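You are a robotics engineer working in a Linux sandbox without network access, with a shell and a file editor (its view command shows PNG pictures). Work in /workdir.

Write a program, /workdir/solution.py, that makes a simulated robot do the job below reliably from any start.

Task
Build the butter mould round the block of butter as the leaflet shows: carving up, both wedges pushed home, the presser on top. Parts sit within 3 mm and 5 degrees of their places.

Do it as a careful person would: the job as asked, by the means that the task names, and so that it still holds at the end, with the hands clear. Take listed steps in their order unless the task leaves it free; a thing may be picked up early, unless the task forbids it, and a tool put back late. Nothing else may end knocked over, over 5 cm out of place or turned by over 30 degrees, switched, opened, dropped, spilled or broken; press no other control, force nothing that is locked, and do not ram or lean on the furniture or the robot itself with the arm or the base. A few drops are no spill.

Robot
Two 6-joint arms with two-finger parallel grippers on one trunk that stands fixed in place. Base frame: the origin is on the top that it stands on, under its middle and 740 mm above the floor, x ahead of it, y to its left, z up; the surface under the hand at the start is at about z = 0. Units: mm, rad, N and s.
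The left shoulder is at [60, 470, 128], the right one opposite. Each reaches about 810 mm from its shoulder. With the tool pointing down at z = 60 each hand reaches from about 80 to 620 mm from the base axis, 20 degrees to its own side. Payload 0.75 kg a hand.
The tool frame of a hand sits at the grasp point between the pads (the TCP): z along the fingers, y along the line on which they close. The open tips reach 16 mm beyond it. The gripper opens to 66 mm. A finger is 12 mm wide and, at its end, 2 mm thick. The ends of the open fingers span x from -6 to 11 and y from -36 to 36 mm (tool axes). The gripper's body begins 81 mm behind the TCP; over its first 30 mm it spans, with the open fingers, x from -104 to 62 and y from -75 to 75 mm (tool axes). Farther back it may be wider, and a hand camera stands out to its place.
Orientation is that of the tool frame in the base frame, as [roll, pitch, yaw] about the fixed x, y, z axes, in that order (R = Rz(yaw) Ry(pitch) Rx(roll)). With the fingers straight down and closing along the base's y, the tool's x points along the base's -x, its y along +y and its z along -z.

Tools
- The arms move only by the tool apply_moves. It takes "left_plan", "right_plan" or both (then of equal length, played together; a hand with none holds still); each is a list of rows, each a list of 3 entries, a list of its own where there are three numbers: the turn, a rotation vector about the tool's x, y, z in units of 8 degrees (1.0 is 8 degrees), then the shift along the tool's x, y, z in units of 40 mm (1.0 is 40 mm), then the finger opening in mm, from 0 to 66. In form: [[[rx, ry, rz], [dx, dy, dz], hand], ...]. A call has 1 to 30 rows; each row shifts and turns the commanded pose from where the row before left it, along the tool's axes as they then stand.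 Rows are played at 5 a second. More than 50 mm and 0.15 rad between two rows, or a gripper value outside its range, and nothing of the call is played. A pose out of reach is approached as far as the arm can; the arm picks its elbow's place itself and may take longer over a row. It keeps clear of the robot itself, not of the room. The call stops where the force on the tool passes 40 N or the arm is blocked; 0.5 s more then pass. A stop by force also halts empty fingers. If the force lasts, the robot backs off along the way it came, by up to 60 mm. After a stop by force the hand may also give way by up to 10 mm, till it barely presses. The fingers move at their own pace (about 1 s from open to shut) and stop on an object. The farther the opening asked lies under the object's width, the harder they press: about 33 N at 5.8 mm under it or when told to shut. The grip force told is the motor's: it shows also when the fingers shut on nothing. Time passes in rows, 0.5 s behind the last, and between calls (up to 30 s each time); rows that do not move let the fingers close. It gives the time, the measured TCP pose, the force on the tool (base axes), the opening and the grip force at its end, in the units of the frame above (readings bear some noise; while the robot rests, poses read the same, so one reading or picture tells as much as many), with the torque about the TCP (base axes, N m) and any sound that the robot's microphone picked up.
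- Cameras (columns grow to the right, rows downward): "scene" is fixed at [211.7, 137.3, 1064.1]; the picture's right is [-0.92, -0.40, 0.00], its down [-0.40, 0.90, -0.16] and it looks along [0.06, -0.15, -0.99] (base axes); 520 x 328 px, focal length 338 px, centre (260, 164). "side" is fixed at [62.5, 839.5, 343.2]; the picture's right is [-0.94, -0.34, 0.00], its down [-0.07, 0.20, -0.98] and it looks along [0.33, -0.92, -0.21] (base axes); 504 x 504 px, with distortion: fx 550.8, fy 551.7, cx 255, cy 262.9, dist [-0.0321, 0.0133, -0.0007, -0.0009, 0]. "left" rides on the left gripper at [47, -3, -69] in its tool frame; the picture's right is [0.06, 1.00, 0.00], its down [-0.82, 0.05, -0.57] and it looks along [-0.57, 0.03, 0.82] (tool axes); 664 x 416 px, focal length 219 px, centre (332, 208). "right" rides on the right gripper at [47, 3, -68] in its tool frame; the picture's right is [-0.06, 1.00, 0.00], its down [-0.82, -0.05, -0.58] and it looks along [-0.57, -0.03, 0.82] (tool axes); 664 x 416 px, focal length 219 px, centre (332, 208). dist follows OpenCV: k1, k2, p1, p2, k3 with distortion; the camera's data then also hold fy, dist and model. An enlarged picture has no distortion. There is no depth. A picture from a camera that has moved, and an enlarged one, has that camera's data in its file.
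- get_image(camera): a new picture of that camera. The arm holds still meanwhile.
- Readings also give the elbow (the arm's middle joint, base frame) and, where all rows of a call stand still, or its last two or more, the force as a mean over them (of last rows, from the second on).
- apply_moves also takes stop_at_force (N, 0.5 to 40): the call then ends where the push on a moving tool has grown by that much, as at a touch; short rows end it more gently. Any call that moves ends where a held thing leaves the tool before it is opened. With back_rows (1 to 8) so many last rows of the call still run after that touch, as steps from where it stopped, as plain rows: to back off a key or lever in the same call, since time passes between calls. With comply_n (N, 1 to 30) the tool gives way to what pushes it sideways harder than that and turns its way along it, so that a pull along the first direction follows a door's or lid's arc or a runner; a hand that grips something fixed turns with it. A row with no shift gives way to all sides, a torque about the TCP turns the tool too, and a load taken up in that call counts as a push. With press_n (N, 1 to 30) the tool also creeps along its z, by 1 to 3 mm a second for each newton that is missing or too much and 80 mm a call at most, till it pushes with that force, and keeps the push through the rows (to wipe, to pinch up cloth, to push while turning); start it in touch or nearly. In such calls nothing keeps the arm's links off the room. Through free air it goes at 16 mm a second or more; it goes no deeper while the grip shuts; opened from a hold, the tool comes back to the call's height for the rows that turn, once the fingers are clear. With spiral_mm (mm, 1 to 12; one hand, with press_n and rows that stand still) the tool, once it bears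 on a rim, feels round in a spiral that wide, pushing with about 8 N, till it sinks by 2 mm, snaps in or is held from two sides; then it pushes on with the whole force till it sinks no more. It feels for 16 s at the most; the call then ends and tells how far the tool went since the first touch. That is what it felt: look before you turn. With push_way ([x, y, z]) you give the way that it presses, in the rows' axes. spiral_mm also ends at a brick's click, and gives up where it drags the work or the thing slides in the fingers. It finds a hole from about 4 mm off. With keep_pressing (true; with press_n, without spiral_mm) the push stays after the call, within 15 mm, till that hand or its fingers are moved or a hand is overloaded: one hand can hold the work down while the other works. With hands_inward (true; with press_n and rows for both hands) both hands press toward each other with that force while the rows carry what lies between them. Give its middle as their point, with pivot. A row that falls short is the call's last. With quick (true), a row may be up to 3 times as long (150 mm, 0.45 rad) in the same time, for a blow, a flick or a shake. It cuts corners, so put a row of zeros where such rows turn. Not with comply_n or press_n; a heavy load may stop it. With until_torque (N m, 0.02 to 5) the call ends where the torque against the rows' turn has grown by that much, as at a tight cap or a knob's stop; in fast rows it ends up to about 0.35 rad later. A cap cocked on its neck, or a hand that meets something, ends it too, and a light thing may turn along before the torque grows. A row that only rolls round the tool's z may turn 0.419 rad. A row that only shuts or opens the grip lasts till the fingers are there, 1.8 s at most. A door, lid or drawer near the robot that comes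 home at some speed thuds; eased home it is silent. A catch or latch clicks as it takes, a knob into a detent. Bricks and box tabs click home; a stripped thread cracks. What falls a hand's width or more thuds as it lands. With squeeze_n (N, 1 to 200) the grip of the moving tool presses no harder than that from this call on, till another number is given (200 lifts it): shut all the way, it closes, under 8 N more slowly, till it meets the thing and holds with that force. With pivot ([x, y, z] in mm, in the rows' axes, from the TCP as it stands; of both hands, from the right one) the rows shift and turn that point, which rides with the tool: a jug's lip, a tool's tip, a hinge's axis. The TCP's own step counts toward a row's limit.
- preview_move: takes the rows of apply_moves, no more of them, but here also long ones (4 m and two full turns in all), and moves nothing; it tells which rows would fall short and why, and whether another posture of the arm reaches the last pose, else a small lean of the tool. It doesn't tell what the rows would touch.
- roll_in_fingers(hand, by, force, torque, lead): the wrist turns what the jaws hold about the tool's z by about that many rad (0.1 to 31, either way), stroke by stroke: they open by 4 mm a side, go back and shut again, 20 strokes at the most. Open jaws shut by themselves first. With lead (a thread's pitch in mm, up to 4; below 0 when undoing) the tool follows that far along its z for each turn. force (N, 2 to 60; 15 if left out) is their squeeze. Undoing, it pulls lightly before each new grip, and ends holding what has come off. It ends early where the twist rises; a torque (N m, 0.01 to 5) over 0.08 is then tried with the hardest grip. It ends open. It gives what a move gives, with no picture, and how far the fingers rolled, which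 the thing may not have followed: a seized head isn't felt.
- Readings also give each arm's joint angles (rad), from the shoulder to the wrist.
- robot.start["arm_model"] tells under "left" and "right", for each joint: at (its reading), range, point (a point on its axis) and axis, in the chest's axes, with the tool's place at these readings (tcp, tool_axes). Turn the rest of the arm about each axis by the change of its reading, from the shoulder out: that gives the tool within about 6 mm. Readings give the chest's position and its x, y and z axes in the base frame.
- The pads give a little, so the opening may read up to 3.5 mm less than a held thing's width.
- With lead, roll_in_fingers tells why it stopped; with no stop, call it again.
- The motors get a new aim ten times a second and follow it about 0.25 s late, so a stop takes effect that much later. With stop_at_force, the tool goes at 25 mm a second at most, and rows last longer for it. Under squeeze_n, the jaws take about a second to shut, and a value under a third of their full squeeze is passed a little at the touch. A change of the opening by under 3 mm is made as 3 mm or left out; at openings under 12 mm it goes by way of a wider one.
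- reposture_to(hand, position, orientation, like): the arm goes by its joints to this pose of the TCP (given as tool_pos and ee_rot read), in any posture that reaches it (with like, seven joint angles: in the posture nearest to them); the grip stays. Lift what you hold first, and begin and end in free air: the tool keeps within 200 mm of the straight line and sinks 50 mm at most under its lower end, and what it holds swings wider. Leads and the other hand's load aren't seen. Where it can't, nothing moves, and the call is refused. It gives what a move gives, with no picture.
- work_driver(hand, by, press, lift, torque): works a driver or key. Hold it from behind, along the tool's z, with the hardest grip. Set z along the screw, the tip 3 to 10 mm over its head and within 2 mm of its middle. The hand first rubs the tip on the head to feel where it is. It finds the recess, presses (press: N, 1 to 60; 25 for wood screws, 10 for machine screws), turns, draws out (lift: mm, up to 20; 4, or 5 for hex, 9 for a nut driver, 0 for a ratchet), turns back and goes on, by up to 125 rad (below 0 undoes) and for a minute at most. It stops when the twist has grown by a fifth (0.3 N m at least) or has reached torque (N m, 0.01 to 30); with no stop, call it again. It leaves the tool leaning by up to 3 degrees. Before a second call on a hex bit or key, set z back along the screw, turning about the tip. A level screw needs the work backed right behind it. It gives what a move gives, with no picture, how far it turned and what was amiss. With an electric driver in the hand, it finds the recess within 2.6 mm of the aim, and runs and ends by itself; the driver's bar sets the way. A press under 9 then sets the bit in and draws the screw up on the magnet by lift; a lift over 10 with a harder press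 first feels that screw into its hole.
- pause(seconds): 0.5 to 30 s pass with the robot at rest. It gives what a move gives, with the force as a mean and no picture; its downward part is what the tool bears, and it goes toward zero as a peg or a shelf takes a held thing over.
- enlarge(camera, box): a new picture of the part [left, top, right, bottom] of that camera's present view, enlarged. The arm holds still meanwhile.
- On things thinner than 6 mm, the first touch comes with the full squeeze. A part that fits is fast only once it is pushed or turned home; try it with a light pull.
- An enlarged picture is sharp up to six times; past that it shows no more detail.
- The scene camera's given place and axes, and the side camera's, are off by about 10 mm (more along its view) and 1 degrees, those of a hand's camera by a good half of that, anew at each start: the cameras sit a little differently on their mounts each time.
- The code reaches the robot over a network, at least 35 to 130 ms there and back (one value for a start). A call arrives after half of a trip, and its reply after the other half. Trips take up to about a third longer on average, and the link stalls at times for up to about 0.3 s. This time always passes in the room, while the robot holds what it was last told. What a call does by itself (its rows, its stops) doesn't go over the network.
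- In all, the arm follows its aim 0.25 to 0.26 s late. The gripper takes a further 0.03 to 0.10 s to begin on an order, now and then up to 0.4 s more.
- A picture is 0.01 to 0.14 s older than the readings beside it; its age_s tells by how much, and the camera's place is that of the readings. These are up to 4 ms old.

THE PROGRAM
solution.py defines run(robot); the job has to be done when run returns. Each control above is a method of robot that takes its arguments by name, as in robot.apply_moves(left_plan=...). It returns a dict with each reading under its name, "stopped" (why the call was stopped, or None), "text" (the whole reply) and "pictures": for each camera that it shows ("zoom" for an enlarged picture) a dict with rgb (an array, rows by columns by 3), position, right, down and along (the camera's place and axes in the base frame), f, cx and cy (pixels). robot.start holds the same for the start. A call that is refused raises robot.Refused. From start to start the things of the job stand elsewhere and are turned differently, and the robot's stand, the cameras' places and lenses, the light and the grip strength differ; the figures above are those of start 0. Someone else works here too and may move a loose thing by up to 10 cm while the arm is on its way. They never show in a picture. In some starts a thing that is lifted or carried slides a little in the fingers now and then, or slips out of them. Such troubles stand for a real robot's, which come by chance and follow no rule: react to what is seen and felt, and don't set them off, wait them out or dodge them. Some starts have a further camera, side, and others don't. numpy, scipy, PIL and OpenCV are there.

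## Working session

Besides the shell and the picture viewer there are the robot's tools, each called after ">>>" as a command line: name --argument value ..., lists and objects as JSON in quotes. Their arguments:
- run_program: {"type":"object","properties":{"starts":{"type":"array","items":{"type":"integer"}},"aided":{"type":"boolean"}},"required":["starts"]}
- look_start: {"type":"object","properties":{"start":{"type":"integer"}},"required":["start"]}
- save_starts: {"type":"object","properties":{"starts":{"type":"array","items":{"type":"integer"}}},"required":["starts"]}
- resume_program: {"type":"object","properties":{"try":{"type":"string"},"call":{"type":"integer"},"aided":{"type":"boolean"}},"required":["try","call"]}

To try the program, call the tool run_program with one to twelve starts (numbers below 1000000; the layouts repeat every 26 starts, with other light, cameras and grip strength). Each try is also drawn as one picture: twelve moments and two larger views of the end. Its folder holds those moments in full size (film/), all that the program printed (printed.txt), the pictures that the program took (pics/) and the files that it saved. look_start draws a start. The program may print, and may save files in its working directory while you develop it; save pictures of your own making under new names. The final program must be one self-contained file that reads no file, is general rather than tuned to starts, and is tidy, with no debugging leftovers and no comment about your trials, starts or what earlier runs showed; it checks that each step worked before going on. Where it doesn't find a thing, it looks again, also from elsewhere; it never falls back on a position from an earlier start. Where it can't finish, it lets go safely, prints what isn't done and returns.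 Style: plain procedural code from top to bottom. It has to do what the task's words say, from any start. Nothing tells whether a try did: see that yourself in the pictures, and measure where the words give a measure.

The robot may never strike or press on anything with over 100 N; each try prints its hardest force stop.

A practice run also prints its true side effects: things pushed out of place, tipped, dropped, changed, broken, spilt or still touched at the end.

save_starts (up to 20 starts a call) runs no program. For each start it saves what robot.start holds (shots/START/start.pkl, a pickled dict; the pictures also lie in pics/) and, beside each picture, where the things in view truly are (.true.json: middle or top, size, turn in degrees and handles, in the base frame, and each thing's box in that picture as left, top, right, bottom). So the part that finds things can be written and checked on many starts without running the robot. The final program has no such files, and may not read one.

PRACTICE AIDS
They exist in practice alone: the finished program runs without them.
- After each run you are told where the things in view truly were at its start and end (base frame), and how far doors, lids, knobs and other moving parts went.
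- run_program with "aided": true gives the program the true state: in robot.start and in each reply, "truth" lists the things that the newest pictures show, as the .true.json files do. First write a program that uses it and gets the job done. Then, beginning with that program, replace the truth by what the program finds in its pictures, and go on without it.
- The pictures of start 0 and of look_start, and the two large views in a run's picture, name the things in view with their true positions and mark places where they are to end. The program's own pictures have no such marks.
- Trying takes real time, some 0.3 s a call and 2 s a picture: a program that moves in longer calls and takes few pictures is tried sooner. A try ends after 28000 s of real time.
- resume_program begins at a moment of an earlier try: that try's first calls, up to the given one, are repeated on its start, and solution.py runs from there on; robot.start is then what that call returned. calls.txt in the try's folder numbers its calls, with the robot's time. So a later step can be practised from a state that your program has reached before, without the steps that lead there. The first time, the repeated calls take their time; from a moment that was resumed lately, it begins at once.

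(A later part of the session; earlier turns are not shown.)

```bash
cd /workdir; cat src/80_work.py
```

```text
# ---------------------------------------------------------------- the work

def travel_to(hand, tool):
    q = reach(hand, tool)
    if q is None:
        raise Trouble(f'the {hand} hand cannot reach that far')
    travel(hand, q)


def settle(hand):
    drive(hand, [ARM[hand]['aim']] * 2)


def let_go(hand, room=4):
    """Open the jaws a little and draw the hand back."""
    ARM[hand]['load'] = None
    set_fingers(hand, opening_for(ARM[hand]['grasp'], room), squeeze_n=200)
    settle(hand)
    push_to(hand, backed(world(hand), 30), 6)


def close_in(hand, part, grasp):
    """Bring the open jaws round a part, looking as they come."""
    points = thing_points(part, world(part))[None]
    under = [name for name in ('bed', 'long rack', 'short rack', 'wedge rack')
             if part in FALLEN and base_of(part) == part and distance_to(thing_boxes([name]), points)[0] < 20]
    for doubt, distance in ((25, 22), (4, 7), (4, 0)):
        if not look([hand], part, doubt, *under[:1]):
            raise Trouble(f'the {kind(part)} is not where it was')
        goal = backed(world(part) @ grasp['pose'], distance)
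        go_to(hand, goal)
        if apart(world(hand), goal)[0] > 4.5:
            raise Trouble(f'the {hand} hand cannot get to the {kind(part)}')


def take_hold(hand, part, grasp):
    """Bring the hand to a part and shut the jaws on it. If that fails, the hand draws back."""
    arm, opening = ARM[hand], opening_for(grasp, grasp.get('room', 11))
    set_fingers(hand, opening)
    travel_to(hand, backed(world(part) @ grasp['pose'], 55))
    arm['grasp'], outside = grasp, world(hand)
    try:
        close_in(hand, part, grasp)
        set_fingers(hand, 0, squeeze_n=PARTS[kind(part)]['squeeze'])
        settle(hand)
        if not holds(hand):
            raise Trouble(f'the {hand} hand did not get hold of the {kind(part)}')
    except Trouble:
        TRIED.append((hand, part, grasp['pose']))
        set_fingers(hand, opening, squeeze_n=200)
        push_to(hand, backed(world(hand), max((inv(outside) @ world(hand))[2, 3], 0)))
        if base_of(part) not in HANDS and (part in FALLEN or sum(part in each[:2] for each in TRIED) > 1):
            lose(part)
        raise
    miss = to_steps(inv(PAD) @ inv(world(hand)) @ world(part) @ grasp['pose'] @ PAD)
    hold_at(hand, part, world(hand) @ PAD @ from_steps(miss * (1, 0, 1, 0.5, 1, 0)) @ inv(grasp['pose'] @ PAD))
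    arm['load'] = part


def pick_up(hand, part, grasp):
    park(OTHER[hand])
    NODES[part]['origin'] = world(part)
    take_hold(hand, part, grasp)
    push_to(hand, shift(z=grasp['lift']) @ aimed(hand), 5)
    if grasp['rough']:
        settle(hand)
        see_hang(hand)


def hand_over(taker, part, grasp, meeting):
    giver = OTHER[taker]
    park(taker)
    travel_to(giver, meeting @ inv(in_hand(giver)))
    take_hold(taker, part, grasp)
    let_go(giver)
    park(giver)


def misfit(part, place):
    """How far the corners of a part's foot are from a place on the bed: sideways and upward, at most."""
    foot = foot_of(part)
    error = carry(inv(world('bed')) @ world(part), foot) - carry(place, foot)
    return norm(error[:, :2], axis=1).max(), abs(error[:, 2]).max()


def over_seat(seat, height):
    """The place so high over a seat. Above the boards it follows the way that they lean."""
    boards = [name for name in SEATED if kind(name) == 'side board']
    sway = np.zeros(3)
    if len(boards) == 2 and seat[2, 3] + height > 90:
        sway = np.mean([((NODES[name]['pose'] - NODES[name]['home']) @ (0, 0, 85, 1))[:3] for name in boards], 0)
    return shift(*sway[:2]) @ seat @ shift(z=height)


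def tool_for(hand, place):
    return world('bed') @ place @ inv(in_hand(hand))


def watch(hands, part, doubt=0):
    if not look(hands, part, doubt, 'bed'):
        raise Trouble(f'the {kind(part)} and the mould do not look as expected')


def line_up(hand, hands, part, seat, height):
    slack = PARTS[kind(part)]['slack']
    for _ in range(5):
        go_to(hand, tool_for(hand, over_seat(seat, height)), 6, 0.8 * slack)
        watch(hands, part)
        sideways, upward = misfit(part, over_seat(seat, height))
        if sideways < slack and upward < 2.5:
            return


def lower(hand, goal):
    """Let the load down to a goal in short stages, keeping it in line. Returns False where something holds it up."""
    for stage in between(aimed(hand), goal, 8, 1):
        for _ in range(3):
            stopped = push_to(hand, stage, 3)
            points, miss = miss_of(hand, stage)
            if stopped or miss[:, 2].mean() > 5:
                return False
            if norm(miss[:, :2], axis=1).max() < 1.6 or not allow_for(hand, points, miss * (1, 1, 0)):
                break
    return True


def wiggle(hand, part):
    """Feel round with a light push, so that a part that rests on a rim finds its way in."""
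    centre = world(part)
    tool = inv(centre) @ shift(z=-4) @ world(hand)
    path = []
    for angle in np.linspace(0, 4 * np.pi, 20):
        radius = 3.5 * np.sin(angle / 4) ** 0.5
        path.append(reach(hand, centre @ shift(radius * np.cos(angle), radius * np.sin(angle))
                          @ rot_z(0.006 * radius * np.sin(1.5 * angle)) @ tool))
    drive(hand, [q for q in path if q is not None])


def sits(part, seat, slack=2.5):
    """Whether a part is down on its seat. The mould guides all parts but the butter, which may be off by the slack."""
    rise = carry(inv(world('bed') @ seat) @ world(part), foot_of(part))[:, 2]
    return (misfit(part, seat)[0] < (slack if part == 'butter' else 5)
            and -5 < rise.min() and rise.max() < (3.3 if kind(part) == 'wedge' else 2.3))


def set_in(hand, part, seat):
    """Carry the part to the mould and lower it into its seat while the other hand watches."""
    helper, how = OTHER[hand], PARTS[kind(part)]
    travel_to(hand, tool_for(hand, over_seat(seat, how['hover'])))
    lookout = plan_lookout(hand, part, seat, in_hand(hand))
    hands = [hand]
    if lookout is not None:
        set_fingers(helper, 66)
        travel(helper, lookout)
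        hands.append(helper)
    watch(hands, part, 25)
    for again in range(5):
        for upper, under in zip(how['entry'], [*how['entry'][1:], -how['press']]):
            if again and under > misfit(part, seat)[1] + 2:
                continue
            line_up(hand, hands, part, seat, upper)
            if not lower(hand, tool_for(hand, over_seat(seat, under))):
                wiggle(hand, part)
                if not lower(hand, tool_for(hand, over_seat(seat, under))):
                    break
        watch(hands, part)
        if sits(part, seat, 1.2 + 0.25 * again):
            break
        push_to(hand, shift(z=3) @ world(hand), 3)
    else:
        raise Trouble(f'the {kind(part)} does not go into its place')
    if kind(part) == 'wedge':
        push_home(hand, hands, part)
    attach(part, 'bed')
    NODES[part]['home'] = seat
    let_go(hand)
    watch(hands, part)
    if not sits(part, seat):
        raise Trouble(f'the {kind(part)} does not sit right')
    SEATED[part] = seat


def push_home(hand, hands, wedge):
    """Push a wedge down firmly: the arm gives like a spring, with about a newton for each millimetre."""
    resting = aimed(hand)
    push_to(hand, shift(z=-16) @ resting, 2.5)
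    settle(hand)
    push_to(hand, world(hand), 3)
    watch(hands, wedge)


def put_down(hand):
    """Set a hand's load down on a free spot of the table, as upright as it will go, so that it topples that way."""
    part, grasp, boxes = ARM[hand]['load'], ARM[hand]['grasp'], surroundings(hand)
    axes = world(part)[:3, :3]
    up = axes[:, 2] * (np.sign(axes[2, 2]) if part == 'butter' else 1)
    righting, best = Rotation.align_vectors([(0, 0, 1)], [up])[0].as_rotvec(), (-1.5, None)
    for share in (0,) if by_pin(hand) else (1, 0.8, 0.6, 0):
        tilt = from_steps(np.r_[0, 0, 0, share * righting]) @ frame(axes)
        lowest = thing_points(part, tilt)[:, 2].min()
        for x, y, turn in itertools.product(range(140, 540, 50), range(-400, 401, 50), np.radians(range(0, 360, 45))):
            pose = shift(x, y, -lowest) @ rot_z(turn) @ tilt
            cost = -min(distance_to(boxes, thing_points(part, pose)[None])[0], 70) / 10
            if cost < best[0]:
                tool, opening = pose @ inv(in_hand(hand)), opening_for(grasp, 11)
                if carry(tool, jaw_points(opening))[:, 2].min() > 1:
                    cost += strain(hand, [tool, backed(tool, 30), shift(z=50) @ tool], opening, boxes)
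                    best = min(best, (cost, tool), key=lambda pair: pair[0])
        if best[1] is not None:
            travel_to(hand, shift(z=50) @ best[1])
            break
    lower(hand, shift(z=-3 - corners_of([part])[:, 2].min()) @ world(hand))
    attach(part, None)
    FALLEN.add(part)
    let_go(hand, 11)
    if share < 1:
        lose(part)


def take_aside(part):
    """Take a part from where it is and set it down on a free spot."""
    if base_of(part) not in HANDS:
        choices = [(hand, grasp) for hand in HANDS if not ARM[hand]['load'] for grasp in takings(hand, part)]
        if not choices:
            lose(part)
            raise Trouble(f'neither hand can take the {kind(part)}')
        hand, grasp = min(choices, key=lambda choice: choice[1]['cost'])
        pick_up(hand, part, grasp)
    put_down(base_of(part))


def clear_mould():
    """Take the side boards off the mould again, so that the butter can be set anew."""
    for board in sorted(('side board 1', 'side board 2'), key=lambda name: -middle_of(name)[2]):
        if base_of(board) in HANDS or base_of(board) != 'long rack' and apart(world(board), world('bed'))[0] < 110:
            SEATED.pop(board, None)
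            take_aside(board)


def bring(sort):
    """Bring one more part of this kind to its seat, or at least into a better position for that."""
    if sort == 'butter':
        clear_mould()
    parts = [name for name in NODES if kind(name) == sort and name not in SEATED]
    first = [name for name in parts if base_of(name) in HANDS + ('bed',)] or FALLEN.intersection(parts) or parts
    plan = plan_carry(first, free_seats(sort))
    if not plan:
        take_aside(min(first))
        return
    hand, part = plan['hand'], plan['part']
    if base_of(part) not in HANDS:
        grasp = plan.get('giving', plan['grasp'])
        pick_up(OTHER[hand] if 'giving' in plan else hand, part, grasp)
        if grasp['rough']:
            return
    if 'giving' in plan:
        hand_over(hand, part, plan['grasp'], plan['meeting'])
    if plan['seat'] is not None:
        set_in(hand, part, plan['seat'])


def butter_has_shifted():
    """Have the free hands look whether the butter still sits where it was set."""
    hands = []
    for hand in HANDS:
        postures = [] if ARM[hand]['load'] else list(lookouts(hand, middle_of('butter'), surroundings(hand)))
        if postures:
            travel(hand, min(postures, key=lambda q: norm(q - PARKED)))
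            hands.append(hand)
    return (hands and look(hands, 'bed', 25)
            and not (look(hands, 'butter', 0) and misfit('butter', SEATED['butter'])[0] < 3.5))


def recover(sort):
    """After trouble: draw the hands back, and look at the table again."""
    for hand in HANDS:
        part = ARM[hand]['load']
        if part:
            place = inv(world('bed')) @ world(part)
            top = PARTS[kind(part)]['hover'] + PARTS[kind(part)]['seats'][0][2, 3]
            if norm(place[:2, 3]) < 130 and place[2, 3] < top:
                push_to(hand, shift(z=top - place[2, 3]) @ aimed(hand), 5)
            if ARM[hand]['grasp']['rough']:
                see_hang(hand)
        elif ARM[hand]['opening'] == 0:
            set_fingers(hand, opening_for(ARM[hand]['grasp'], 7), squeeze_n=200)
            push_to(hand, shift(z=40) @ aimed(hand))
    if 'slab' not in NODES:
        put('slab', None, NOWHERE)
    survey(['bed'] + [base_of(name) for name in NODES if kind(name) == sort])
    if sort == 'side board' and butter_has_shifted():
        del SEATED['butter']


def steps_left():
    return [sort for sort in PARTS if free_seats(sort)]


def works(action, *arguments):
    """Do something and tell whether it worked."""
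    try:
        action(*arguments)
    except (Trouble, ValueError, LINK['robot'].Refused) as trouble:
        print('Trouble:', trouble)
        return False
    return True


def build(fine):
    """Go through the leaflet's steps; a step that goes wrong is looked at and begun again."""
    rounds = []
    while steps_left() and rounds.count(steps_left()[0]) < 14:
        rounds.append(steps_left()[0])
        fine = (fine and not LOST or works(recover, steps_left()[0])) and works(bring, steps_left()[0])


def run(robot):
    wake(robot)
    for name, contents in STOCK.items():
        put(name, None, NOWHERE)
        for part, pose in contents.items():
            put(part, name, pose)
    build(works(survey, [name for name in STOCK if name != 'leaflet'], True))
    for hand in HANDS:
        if ARM[hand]['load']:
            works(put_down, hand)
        works(park, hand)
    print('Not done: ' + ', '.join(steps_left()) if steps_left() else 'Done: the mould is built.')
```

```bash
cd /workdir; cat /tmp/sub.py; cat /tmp/t2.py; cat /tmp/loc.py; cat dev/off.py; cat dev/dbg.py; cat dev/drop.py dev/first3.py dev/later.py; cat res.sh; ls runs | tail -30; df -h /workdir | tail -1
```

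```text
def sub(p,a,b):
    p='/workdir/src/'+p if '/' not in p else p
    s=open(p).read(); assert s.count(a)==1,(p,a,s.count(a)); open(p,'w').write(s.replace(a,b))
def cut(p,a,b,new):
    p='/workdir/src/'+p if '/' not in p else p
    s=open(p).read(); i=s.index(a); j=s.index(b,i) if b else len(s); open(p,'w').write(s[:i]+new+s[j:])
exec(open('/tmp/loc.py').read())
from multiprocessing import Pool
DEBUG=[]
def wrong(part,T,truth):
    c=carry(T,np.array([0,0,max(b[5] for b in BOXES[kind(part)])/2]))
    tr=min(truth,key=lambda t:norm(c-t['centre'])); d=c-tr['centre']; tilt=np.degrees(np.arccos(T[2,2]))
    dy=(np.degrees(heading(T))-tr['yaw']-90*(kind(part) in('end board','tie bar'))+90)%180-90
    tt=tr['tilt']
    if kind(part)=='side board': dy=(np.degrees(heading(T))-tr['yaw']+180)%360-180
    if kind(part) in('butter','tie bar'): tt=min(tt,180-tt); tilt=min(tilt,180-tilt)
    return norm(d[:2])>12 or abs(d[2])>4 or abs(tilt-tt)>7 or (abs(dy)>6 and (tt<45 or kind(part) not in('end board','tie bar'))), 'd%s tilt %.0f/%.0f dyaw %.0f'%(d,tilt,tr['tilt'],dy)
def one(f):
    part,views,truth=load_loc(f); DEBUG.clear()
    if not truth: return None
    t=time.time(); r=_locate(part,views); T=world(part); bad,txt=wrong(part,T,truth)
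    return '%s %-28s %-12s n%d %.2f %s %.0fs'%('BAD' if bad else 'ok ',f[14:-4],part,len(views),r,txt,time.time()-t),[(s,m,wrong(part,T,truth)[0],T) for s,m,T in DEBUG],part,len(views)
cv2.setNumThreads(1)
fs=sorted(f for a in sys.argv[1:] for f in glob.glob('/workdir/runs/%s/locate*.pkl'%a))
res=[r for r in Pool(2).map(one,fs,1) if r]
pickle.dump(res,open('/tmp/t2.pkl','wb'))
print('\n'.join(r[0] for r in res if r[0].startswith('BAD'))); print(len(res),'cases')
exec(open('/workdir/dev/off.py').read())
VERB[0]=0
def load_loc(f):
    snap,part,views,truth=pickle.load(open(f,'rb')); restore_state(snap)
    return part,[dict(v,rgb=v['rgb'].astype(np.float32)) for v in views],truth
def crop(view,p,r=130,size=320):
    px,d=project(view,np.array([p],float)); k=r*view['f']/d[0]; s=size/2/k
    M=np.array([[s,0,size/2-s*px[0,0]],[0,s,size/2-s*px[0,1]]])
    return cv2.warpAffine(view['rgb'][...,::-1].astype(np.uint8),M,(size,size),flags=cv2.INTER_CUBIC)
# offline helpers: exec the current modules
import glob,pickle,sys,time
exec(open('/workdir/dev/_all.py').read())
def load_survey(s):
    d=pickle.load(open(glob.glob(f'/workdir/runs/015_start{s}/survey.pkl')[0],'rb')); return d
def mosaic(cam,whole,tiles,n):
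    v=view_of(cam,whole)
    if not tiles: return v
    v=dict(v,f=v['f']*n,centre=v['centre']*n,rgb=cv2.resize(v['rgb'],None,fx=n,fy=n))
    for t in tiles:
        t=view_of(cam,t); s=v['f']/t['f']; o=v['centre']-0.5-s*(t['centre']-0.5)
        cv2.warpAffine(t['rgb'],np.array([[s,0,o[0]],[0,s,o[1]]]),v['rgb'].shape[1::-1],v['rgb'],borderMode=cv2.BORDER_TRANSPARENT)
    return v
def restore(shot):
    NODES.clear()
    for h in HANDS: ARM[h].update(shot['ARM'][h])
    for n,(p,T) in shot['poses'].items():
        put(n,p,T,GRIPPER if n in HANDS else FINGER if n.endswith('finger 1') else mirrored(FINGER,1,-1)[len(FINGER):] if n.endswith('finger 2') else None)
STARTS=[0,27,2,29,4,31,6,33,8,35,11,38]
def uniq(truth):
    out=[]
    for t in truth:
        if not any(u['name']==t['name'] and norm(np.array(u['centre'])-t['centre'])<8 for u in out): out.append(t)
    return out
import json
from PIL import Image
class Replay:
    """fake robot that hands out the recorded pictures of one look"""
    def __init__(s,run):
        s.run=f'/workdir/runs/{run}'; s.rec=pickle.load(open(s.run+'/looks.pkl','rb')); s.index={}
        for f in sorted(glob.glob(s.run+'/pics/*.json')):
            if 'true' in f: continue
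            d=json.load(open(f))
            if 'position' in d and 'age_s' in d: s.index[s.key(d)]=f[:-4]+'png'
        s.start={'pictures':{}}
        for c in('left','right','scene'):
            d=json.load(open(f'{s.run}/pics/000_{c}.json')); d={k:np.array(v) if isinstance(v,list) else v for k,v in d.items()}
            s.start['pictures'][c]=dict(d,rgb=np.array(Image.open(f'{s.run}/pics/000_{c}.png').convert('RGB')))
        WHOLE.update({h:view_of(h,s.start['pictures'][h]) for h in HANDS})
    def key(s,d): return tuple(np.round(np.r_[d['position'],d['f'],d['cx'],d['cy'],1000*d['age_s']],1))
    def pic(s,d): return dict(d,rgb=np.array(Image.open(s.index[s.key(d)]).convert('RGB')))
    def enlarge(s,camera,box): return {'pictures':{'zoom':s.pic(s.queue.pop(0))}}
    def get_image(s,camera): return {'pictures':{camera:s.pic(s.queue.pop(0))}}
    def load(s,n,which='state'):
        r=[x for x in s.rec if x['n']==n][0]; restore_state(r[which]); s.queue=list(r['pics']); LINK['robot']=s; return r['args']
    def look(s,n,which='state'):
        a=s.load(n,which); _N[0]=n; return look(*a)


# ---- development only
import pickle as _pickle, time as _time
np.set_printoptions(precision=1, suppress=True, linewidth=200)
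_TRAIL=[]; _TRUTH=[None]; _N=[0]; VERB=[1]; _CALL=[0]; _REC=[]; _PICS=[]; _LAST=[None]; _LASTP=[None]; DK=[1]
import builtins as _b
_say=_b.print; _LOG=[None]
def print(*a,**k):
    if _LOG[0]:
        _say(*a,file=_LOG[0],flush=True)
        if str(a[0]).strip().startswith(('Trouble','TROUBLE','GAVE','STOP','SOUND','Not done','Done')): _say('c%d'%_CALL[0],' '.join(map(str,a))[:130])
    else: _say(*a,**k)
def dump(sights, tag, k=1.5):
    ims=[]
    for view,names in sights:
        m=view.get('marks') or edge_marks(view,names)
        im=cv2.resize(np.clip(view['rgb'][...,::-1]*1.2,0,255).astype(np.uint8),None,fx=k,fy=k,interpolation=cv2.INTER_CUBIC)
        if len(m['node']):
            for i,p in enumerate(project(view,marks_in_world(m))[0]):
                good='good' not in m or m['good'][i]
                cv2.circle(im,(int((p[0]*k-0.5)*16),int((p[1]*k-0.5)*16)),18,(0,255,0) if good else (0,0,255),-1,cv2.LINE_AA,4)
        ims.append(im)
    H=max(i.shape[0] for i in ims)
    cv2.imwrite(f'd{_N[0]:03d}{tag}.jpg',np.hstack([np.pad(i,((0,H-i.shape[0]),(0,0),(0,0))) for i in ims]))
def fmt(T):
    s=to_steps(T); return '[%.1f %.1f %.1f|%.1f %.1f %.1f]'%(*s[:3],*np.degrees(s[3:]))
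TRUE={'butter mould bed':'bed','carved wheat plate':'plate','block of cold butter':'butter','grooved side board':'side board','end board':'end board','wedge':'wedge','tie bar':'tie bar','presser':'presser','wedge block':'wedge rack','short drying block':'short rack','long drying block':'long rack'}
def from_truth(truth):
    cnt={}
    for t in truth:
        k=TRUE.get(t['name'])
        if not k: continue
        cnt[k]=cnt.get(k,0)+1
        name=k+' %d'%cnt[k] if k in('side board','end board','wedge','tie bar') else k
        put(name,None,shift(t['centre'][0],t['centre'][1],t['foot_top_z'][0])@rot_z(np.radians(t['yaw']+90*(k in('end board','tie bar')))))
def rack_truth():
    for n in list(NODES):
        r={'side board':'long rack','end board':'short rack','wedge':'wedge rack'}.get(kind(n))
        if r and r in NODES: attach(n,r); NODES[n]['home']=NODES[n]['pose']
def snapshot():
    return dict(WHOLE={h:dict(v,rgb=v['rgb'].shape,marks=None) for h,v in WHOLE.items()},nodes={n:{k:v for k,v in d.items() if k!='solids'} for n,d in NODES.items()},ARM={h:dict(ARM[h]) for h in HANDS},SEATED=dict(SEATED),LOST=dict(LOST),FALLEN=set(FALLEN),call=_CALL[0])
def restore_state(s):
    WHOLE.update({h:dict(v,rgb=np.zeros(v['rgb'],np.float32)) for h,v in s.get('WHOLE',{}).items()})
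    LOST.clear(); FALLEN.clear(); FALLEN.update(s.get('FALLEN',())); NODES.clear(); SEATED.clear(); SEATED.update(s['SEATED'])
    for h in HANDS: ARM[h].update(errors=np.zeros(9),spread=np.diag([0.015, 0.02, 0.02, 0.04, 0.04, 0.04, 5, 5, 1]) ** 2); ARM[h].update(s['ARM'][h])
    for h in HANDS:
        if 'width' in ARM[h] and 'grasp' not in ARM[h]: ARM[h]['grasp']=dict(width=ARM[h]['width'],rough=False)
    for n,d in s['nodes'].items():
        put(n,None,None,GRIPPER if n in HANDS else FINGER if n.endswith('finger 1') else mirrored(FINGER,1,-1)[len(FINGER):] if n.endswith('finger 2') else None); NODES[n].update(d)
    if isinstance(s.get('LOST'),dict): LOST.update(s['LOST'])
    else:
        for p in s.get('LOST',[]): o=s['ORIGIN'][p]; NODES[p]['origin']=world(o['parent'])@o['pose']; lose(p)
class _Robot:
    def __init__(s,r): s.r=r; s.start=r.start; s.Refused=r.Refused
    def __getattr__(s,n):
        def call(**k):
            rep=getattr(s.r,n)(**k); _CALL[0]+=1
            if n in('enlarge','get_image'):
                p=rep['pictures']['zoom' if n=='enlarge' else k['camera']]; _PICS.append({a:b for a,b in p.items() if a!='rgb'})
            for key in rep:
                if 'sound' in key or 'hear' in key: print('  SOUND',_CALL[0],rep[key])
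            if n=='apply_moves':
                _TRAIL.append((_CALL[0],rep['t'],{h:(rep[h+'_tool_pos'],rep[h+'_finger_gap']) for h in HANDS}))
                for key in rep:
                    if 'out of reach' in key: print('  SHORT',_CALL[0],key[:5],str(rep[key])[-110:])
            if 'truth' in rep and n in('enlarge','get_image'): _TRUTH[0]=(_CALL[0],rep['truth'])
            if rep.get('stopped'): print('  STOP',_CALL[0],rep['stopped'],'|',rep['text'][:200].replace('\n',' '))
            return rep
        return call
_fit=fit; _FITS=[]
def fit(sights,free,*a,**k):
    r=_fit(sights,free,*a,**k)
    if len(free)==1 and 'camera' not in str(free) and list(free)[0] not in HANDS: return r
    _FITS.append((r,[v['share'] for v,_ in sights])); _LAST[0]=sights; _LASTP[0]={n:d['pose'] for n,d in NODES.items()}; return r
_look=look
def true_pose_of(snap,h): return snap['nodes'][h]['pose']
def look(hands,name,doubt,also=None):
    snap=snapshot(); n=len(_PICS); _FITS.clear(); r=_look(hands,name,doubt,also)
    if VERB[0]:
        _REC.append(dict(n=_N[0],state=snap,args=(hands,name,doubt,also),pics=_PICS[n:],after=snapshot()))
        print('  look%03d c%d'%(_N[0],_CALL[0]),'' if r else 'FAILED',' / '.join('%.2f v'%f[name]+','.join('%.2f'%x for x in v) for f,v in _FITS),*[h[0]+fmt(inv(true_pose_of(snap,h))@world(h)) for h in hands if doubt>5],*['g'+fmt(inv(PAD)@NODES[h+' grip']['pose']) for h in HANDS if ARM[h]['load'] and doubt>5],'go',*_log); _log.clear()
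        now={n:d['pose'] for n,d in NODES.items()}; set_poses(_LASTP[0]); dump(_LAST[0],'',DK[0]); set_poses(now); _N[0]+=1
    return r
_misfit=misfit
def misfit(part,seat):
    r=_misfit(part,seat); print('      misfit %.1f %.1f'%r,fmt(inv(seat)@inv(world('bed'))@world(part))); return r
_push_to=push_to; _log=[]
def push_to(hand,goal,*a,**k):
    r=_push_to(hand,goal,*a,**k); m=miss_of(hand,goal)[1]; _log.append('%.1f%+.0f'%(norm(m[:,:2],axis=1).max(),m[:,2].mean())); return r
_wiggle=wiggle
def wiggle(hand,part):
    print('    WIGGLE',ARM[hand]['force']); _wiggle(hand,part)
_find_route=find_route
def find_route(hand,goal):
    t=_time.time(); r=_find_route(hand,goal)
    if r is None or _time.time()-t>3:
        print('  ROUTE',hand,r and len(r),'%.1fs'%(_time.time()-t)); _pickle.dump((snapshot(),hand,goal),open('route%03d.pkl'%_CALL[0],'wb'))
    return r
_plan_carry=plan_carry
def gfmt(g):
    T=g['pose']@PAD; return 'at%s z%s x%s'%(T[:3,3].round(),T[:3,2].round(2),T[:3,0].round(1))
def plan_carry(parts,seats):
    if VERB[0]: _pickle.dump(snapshot(),open('state%03d.pkl'%_CALL[0],'wb'))
    t=_time.time(); p=_plan_carry(parts,seats)
    if not p:
        if parts: print('PLAN c%d'%_CALL[0],'none for',parts,'%.0fs'%(_time.time()-t))
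        return p
    print('PLAN c%d'%_CALL[0],p['part'],p['hand'],'%.1f'%p['cost'],gfmt(p['grasp']),*(('FROM',gfmt(p['giving']),fmt(p['meeting'])) if 'giving' in p else ()),'%.0fs'%(_time.time()-t)); return p
_search=search
def search(view,wanted):
    r=_search(view,wanted)
    if wanted and VERB[0]: print('SEARCH',view['camera'],len(wanted),'missing',r,*[(n,fmt(world(n))) for n in wanted if len(wanted)<5 and n not in r])
    return r
_recover=recover
def recover(sort):
    _pickle.dump(snapshot(),open('state%03d.pkl'%_CALL[0],'wb'))
    for p in LOST: print('LOSTAT',p,fmt(LOST[p]),'from',fmt(NODES[p]['origin']))
    _recover(sort)
_locate=locate
def locate(part,views):
    snap=snapshot(); t=_time.time(); r=_locate(part,views); truth=None
    T=world(part); c=corners_of([part]); 
    if _LOG[0]:
        truth=[t for t in LINK['robot'].get_image(camera='scene').get('truth',[]) if TRUE.get(t['name'])==kind(part)] or [t for t in (_TRUTH[0] or (0,[]))[1] if TRUE.get(t['name'])==kind(part)]
        _pickle.dump((snap,part,[dict(v,rgb=v['rgb'].astype(np.uint8),marks=None) for v in views],truth),open('locate%03d.pkl'%_CALL[0],'wb'))
    print('LOCATE c%d'%_CALL[0],part,'%.2f'%r,len(views),carry(T,np.array([0,0,max(b[5] for b in BOXES[kind(part)])/2])),'yaw %.0f tilt %.0f z %.0f..%.0f'%(np.degrees(heading(T)),np.degrees(np.arccos(T[2,2])),c[:,2].min(),c[:,2].max()),'%.0fs'%(_time.time()-t),*['TRUTH %s %s %s %s'%(t['centre'],t['yaw'],t['tilt'],t['foot_top_z']) for t in truth or []])
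    return r
_run=run
def run(robot):
    t=_time.time(); _LOG[0]=open('log.txt','w')
    try: _run(_Robot(robot))
    except Trouble as e: print('GAVE UP',e)
    finally:
        _pickle.dump(_REC,open('looks.pkl','wb')); _say('real %.0f s, cpu %.0f s'%(_time.time()-t,_time.process_time()),'seated',len(SEATED),'looks',_N[0])
# practice harness: opens the jaws under way, once for each listed kind
_DROP=dict(left=None,right=None); _NOW=[0]; _RNG=[None]
_pick_up=pick_up; _take_hold=take_hold
def take_hold(hand,part,grasp):
    _take_hold(hand,part,grasp)
    if _RNG[0] is None: _RNG[0]=np.random.default_rng(int(abs(world('bed')[0,3]*977)))
    if kind(part) in DROPS and part not in FALLEN and base_of(part)==hand and not ARM[OTHER[hand]]['load']:
        DROPS.remove(kind(part)); _DROP[hand]=_NOW[0]+_RNG[0].uniform(2.5,11); print('  ARMED',part,'%.1f'%(_DROP[hand]-_NOW[0]))
_getattr=_Robot.__getattr__
def _ga(s,n):
    f=_getattr(s,n)
    def call(**k):
        for h in HANDS:
            if not ARM[h]['load']: _DROP[h]=None
            elif n=='apply_moves' and _DROP[h] is not None and h+'_plan' in k:
                rows=k[h+'_plan']; i=max(0,int((_DROP[h]-_NOW[0])/0.2))
                if i<len(rows):
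                    k[h+'_plan']=[r if j<i else [r[0],r[1],min(66,ARM[h]['grasp']['width']+10)] for j,r in enumerate(rows)]
        rep=f(**k); _NOW[0]=rep.get('t',_NOW[0]); return rep
    return call
_Robot.__getattr__=_ga
DROPS=['plate','butter','side board','side board']
_steps_left=steps_left
def steps_left(): return [s for s in _steps_left() if s in('plate','butter','side board')]
DROPS=['end board','wedge','tie bar','presser']
#!/bin/bash
# usage: res.sh RUN CALL [extras]  -> solution.py that goes on from that run's saved state
cd /workdir; echo "RESUME='/workdir/runs/$1/state$(printf %03d $2).pkl'" > dev/_res.py; shift; shift; ./build.sh dev/dbg.py dev/_res.py dev/res.py "$@"
031_start105
031_start106
031_start107
031_start108
031_start109
031_start110
031_start111
032_start0
033_start130
033_start131
033_start132
033_start133
033_start134
033_start135
033_start136
033_start137
033_start138
033_start139
033_start140
033_start141
034_start105
034_start106
034_start112
034_start113
034_start114
034_start115
034_start116
034_start156
034_start159
034_start160
/dev/vda        252G  9.3G   72G  12% /
```

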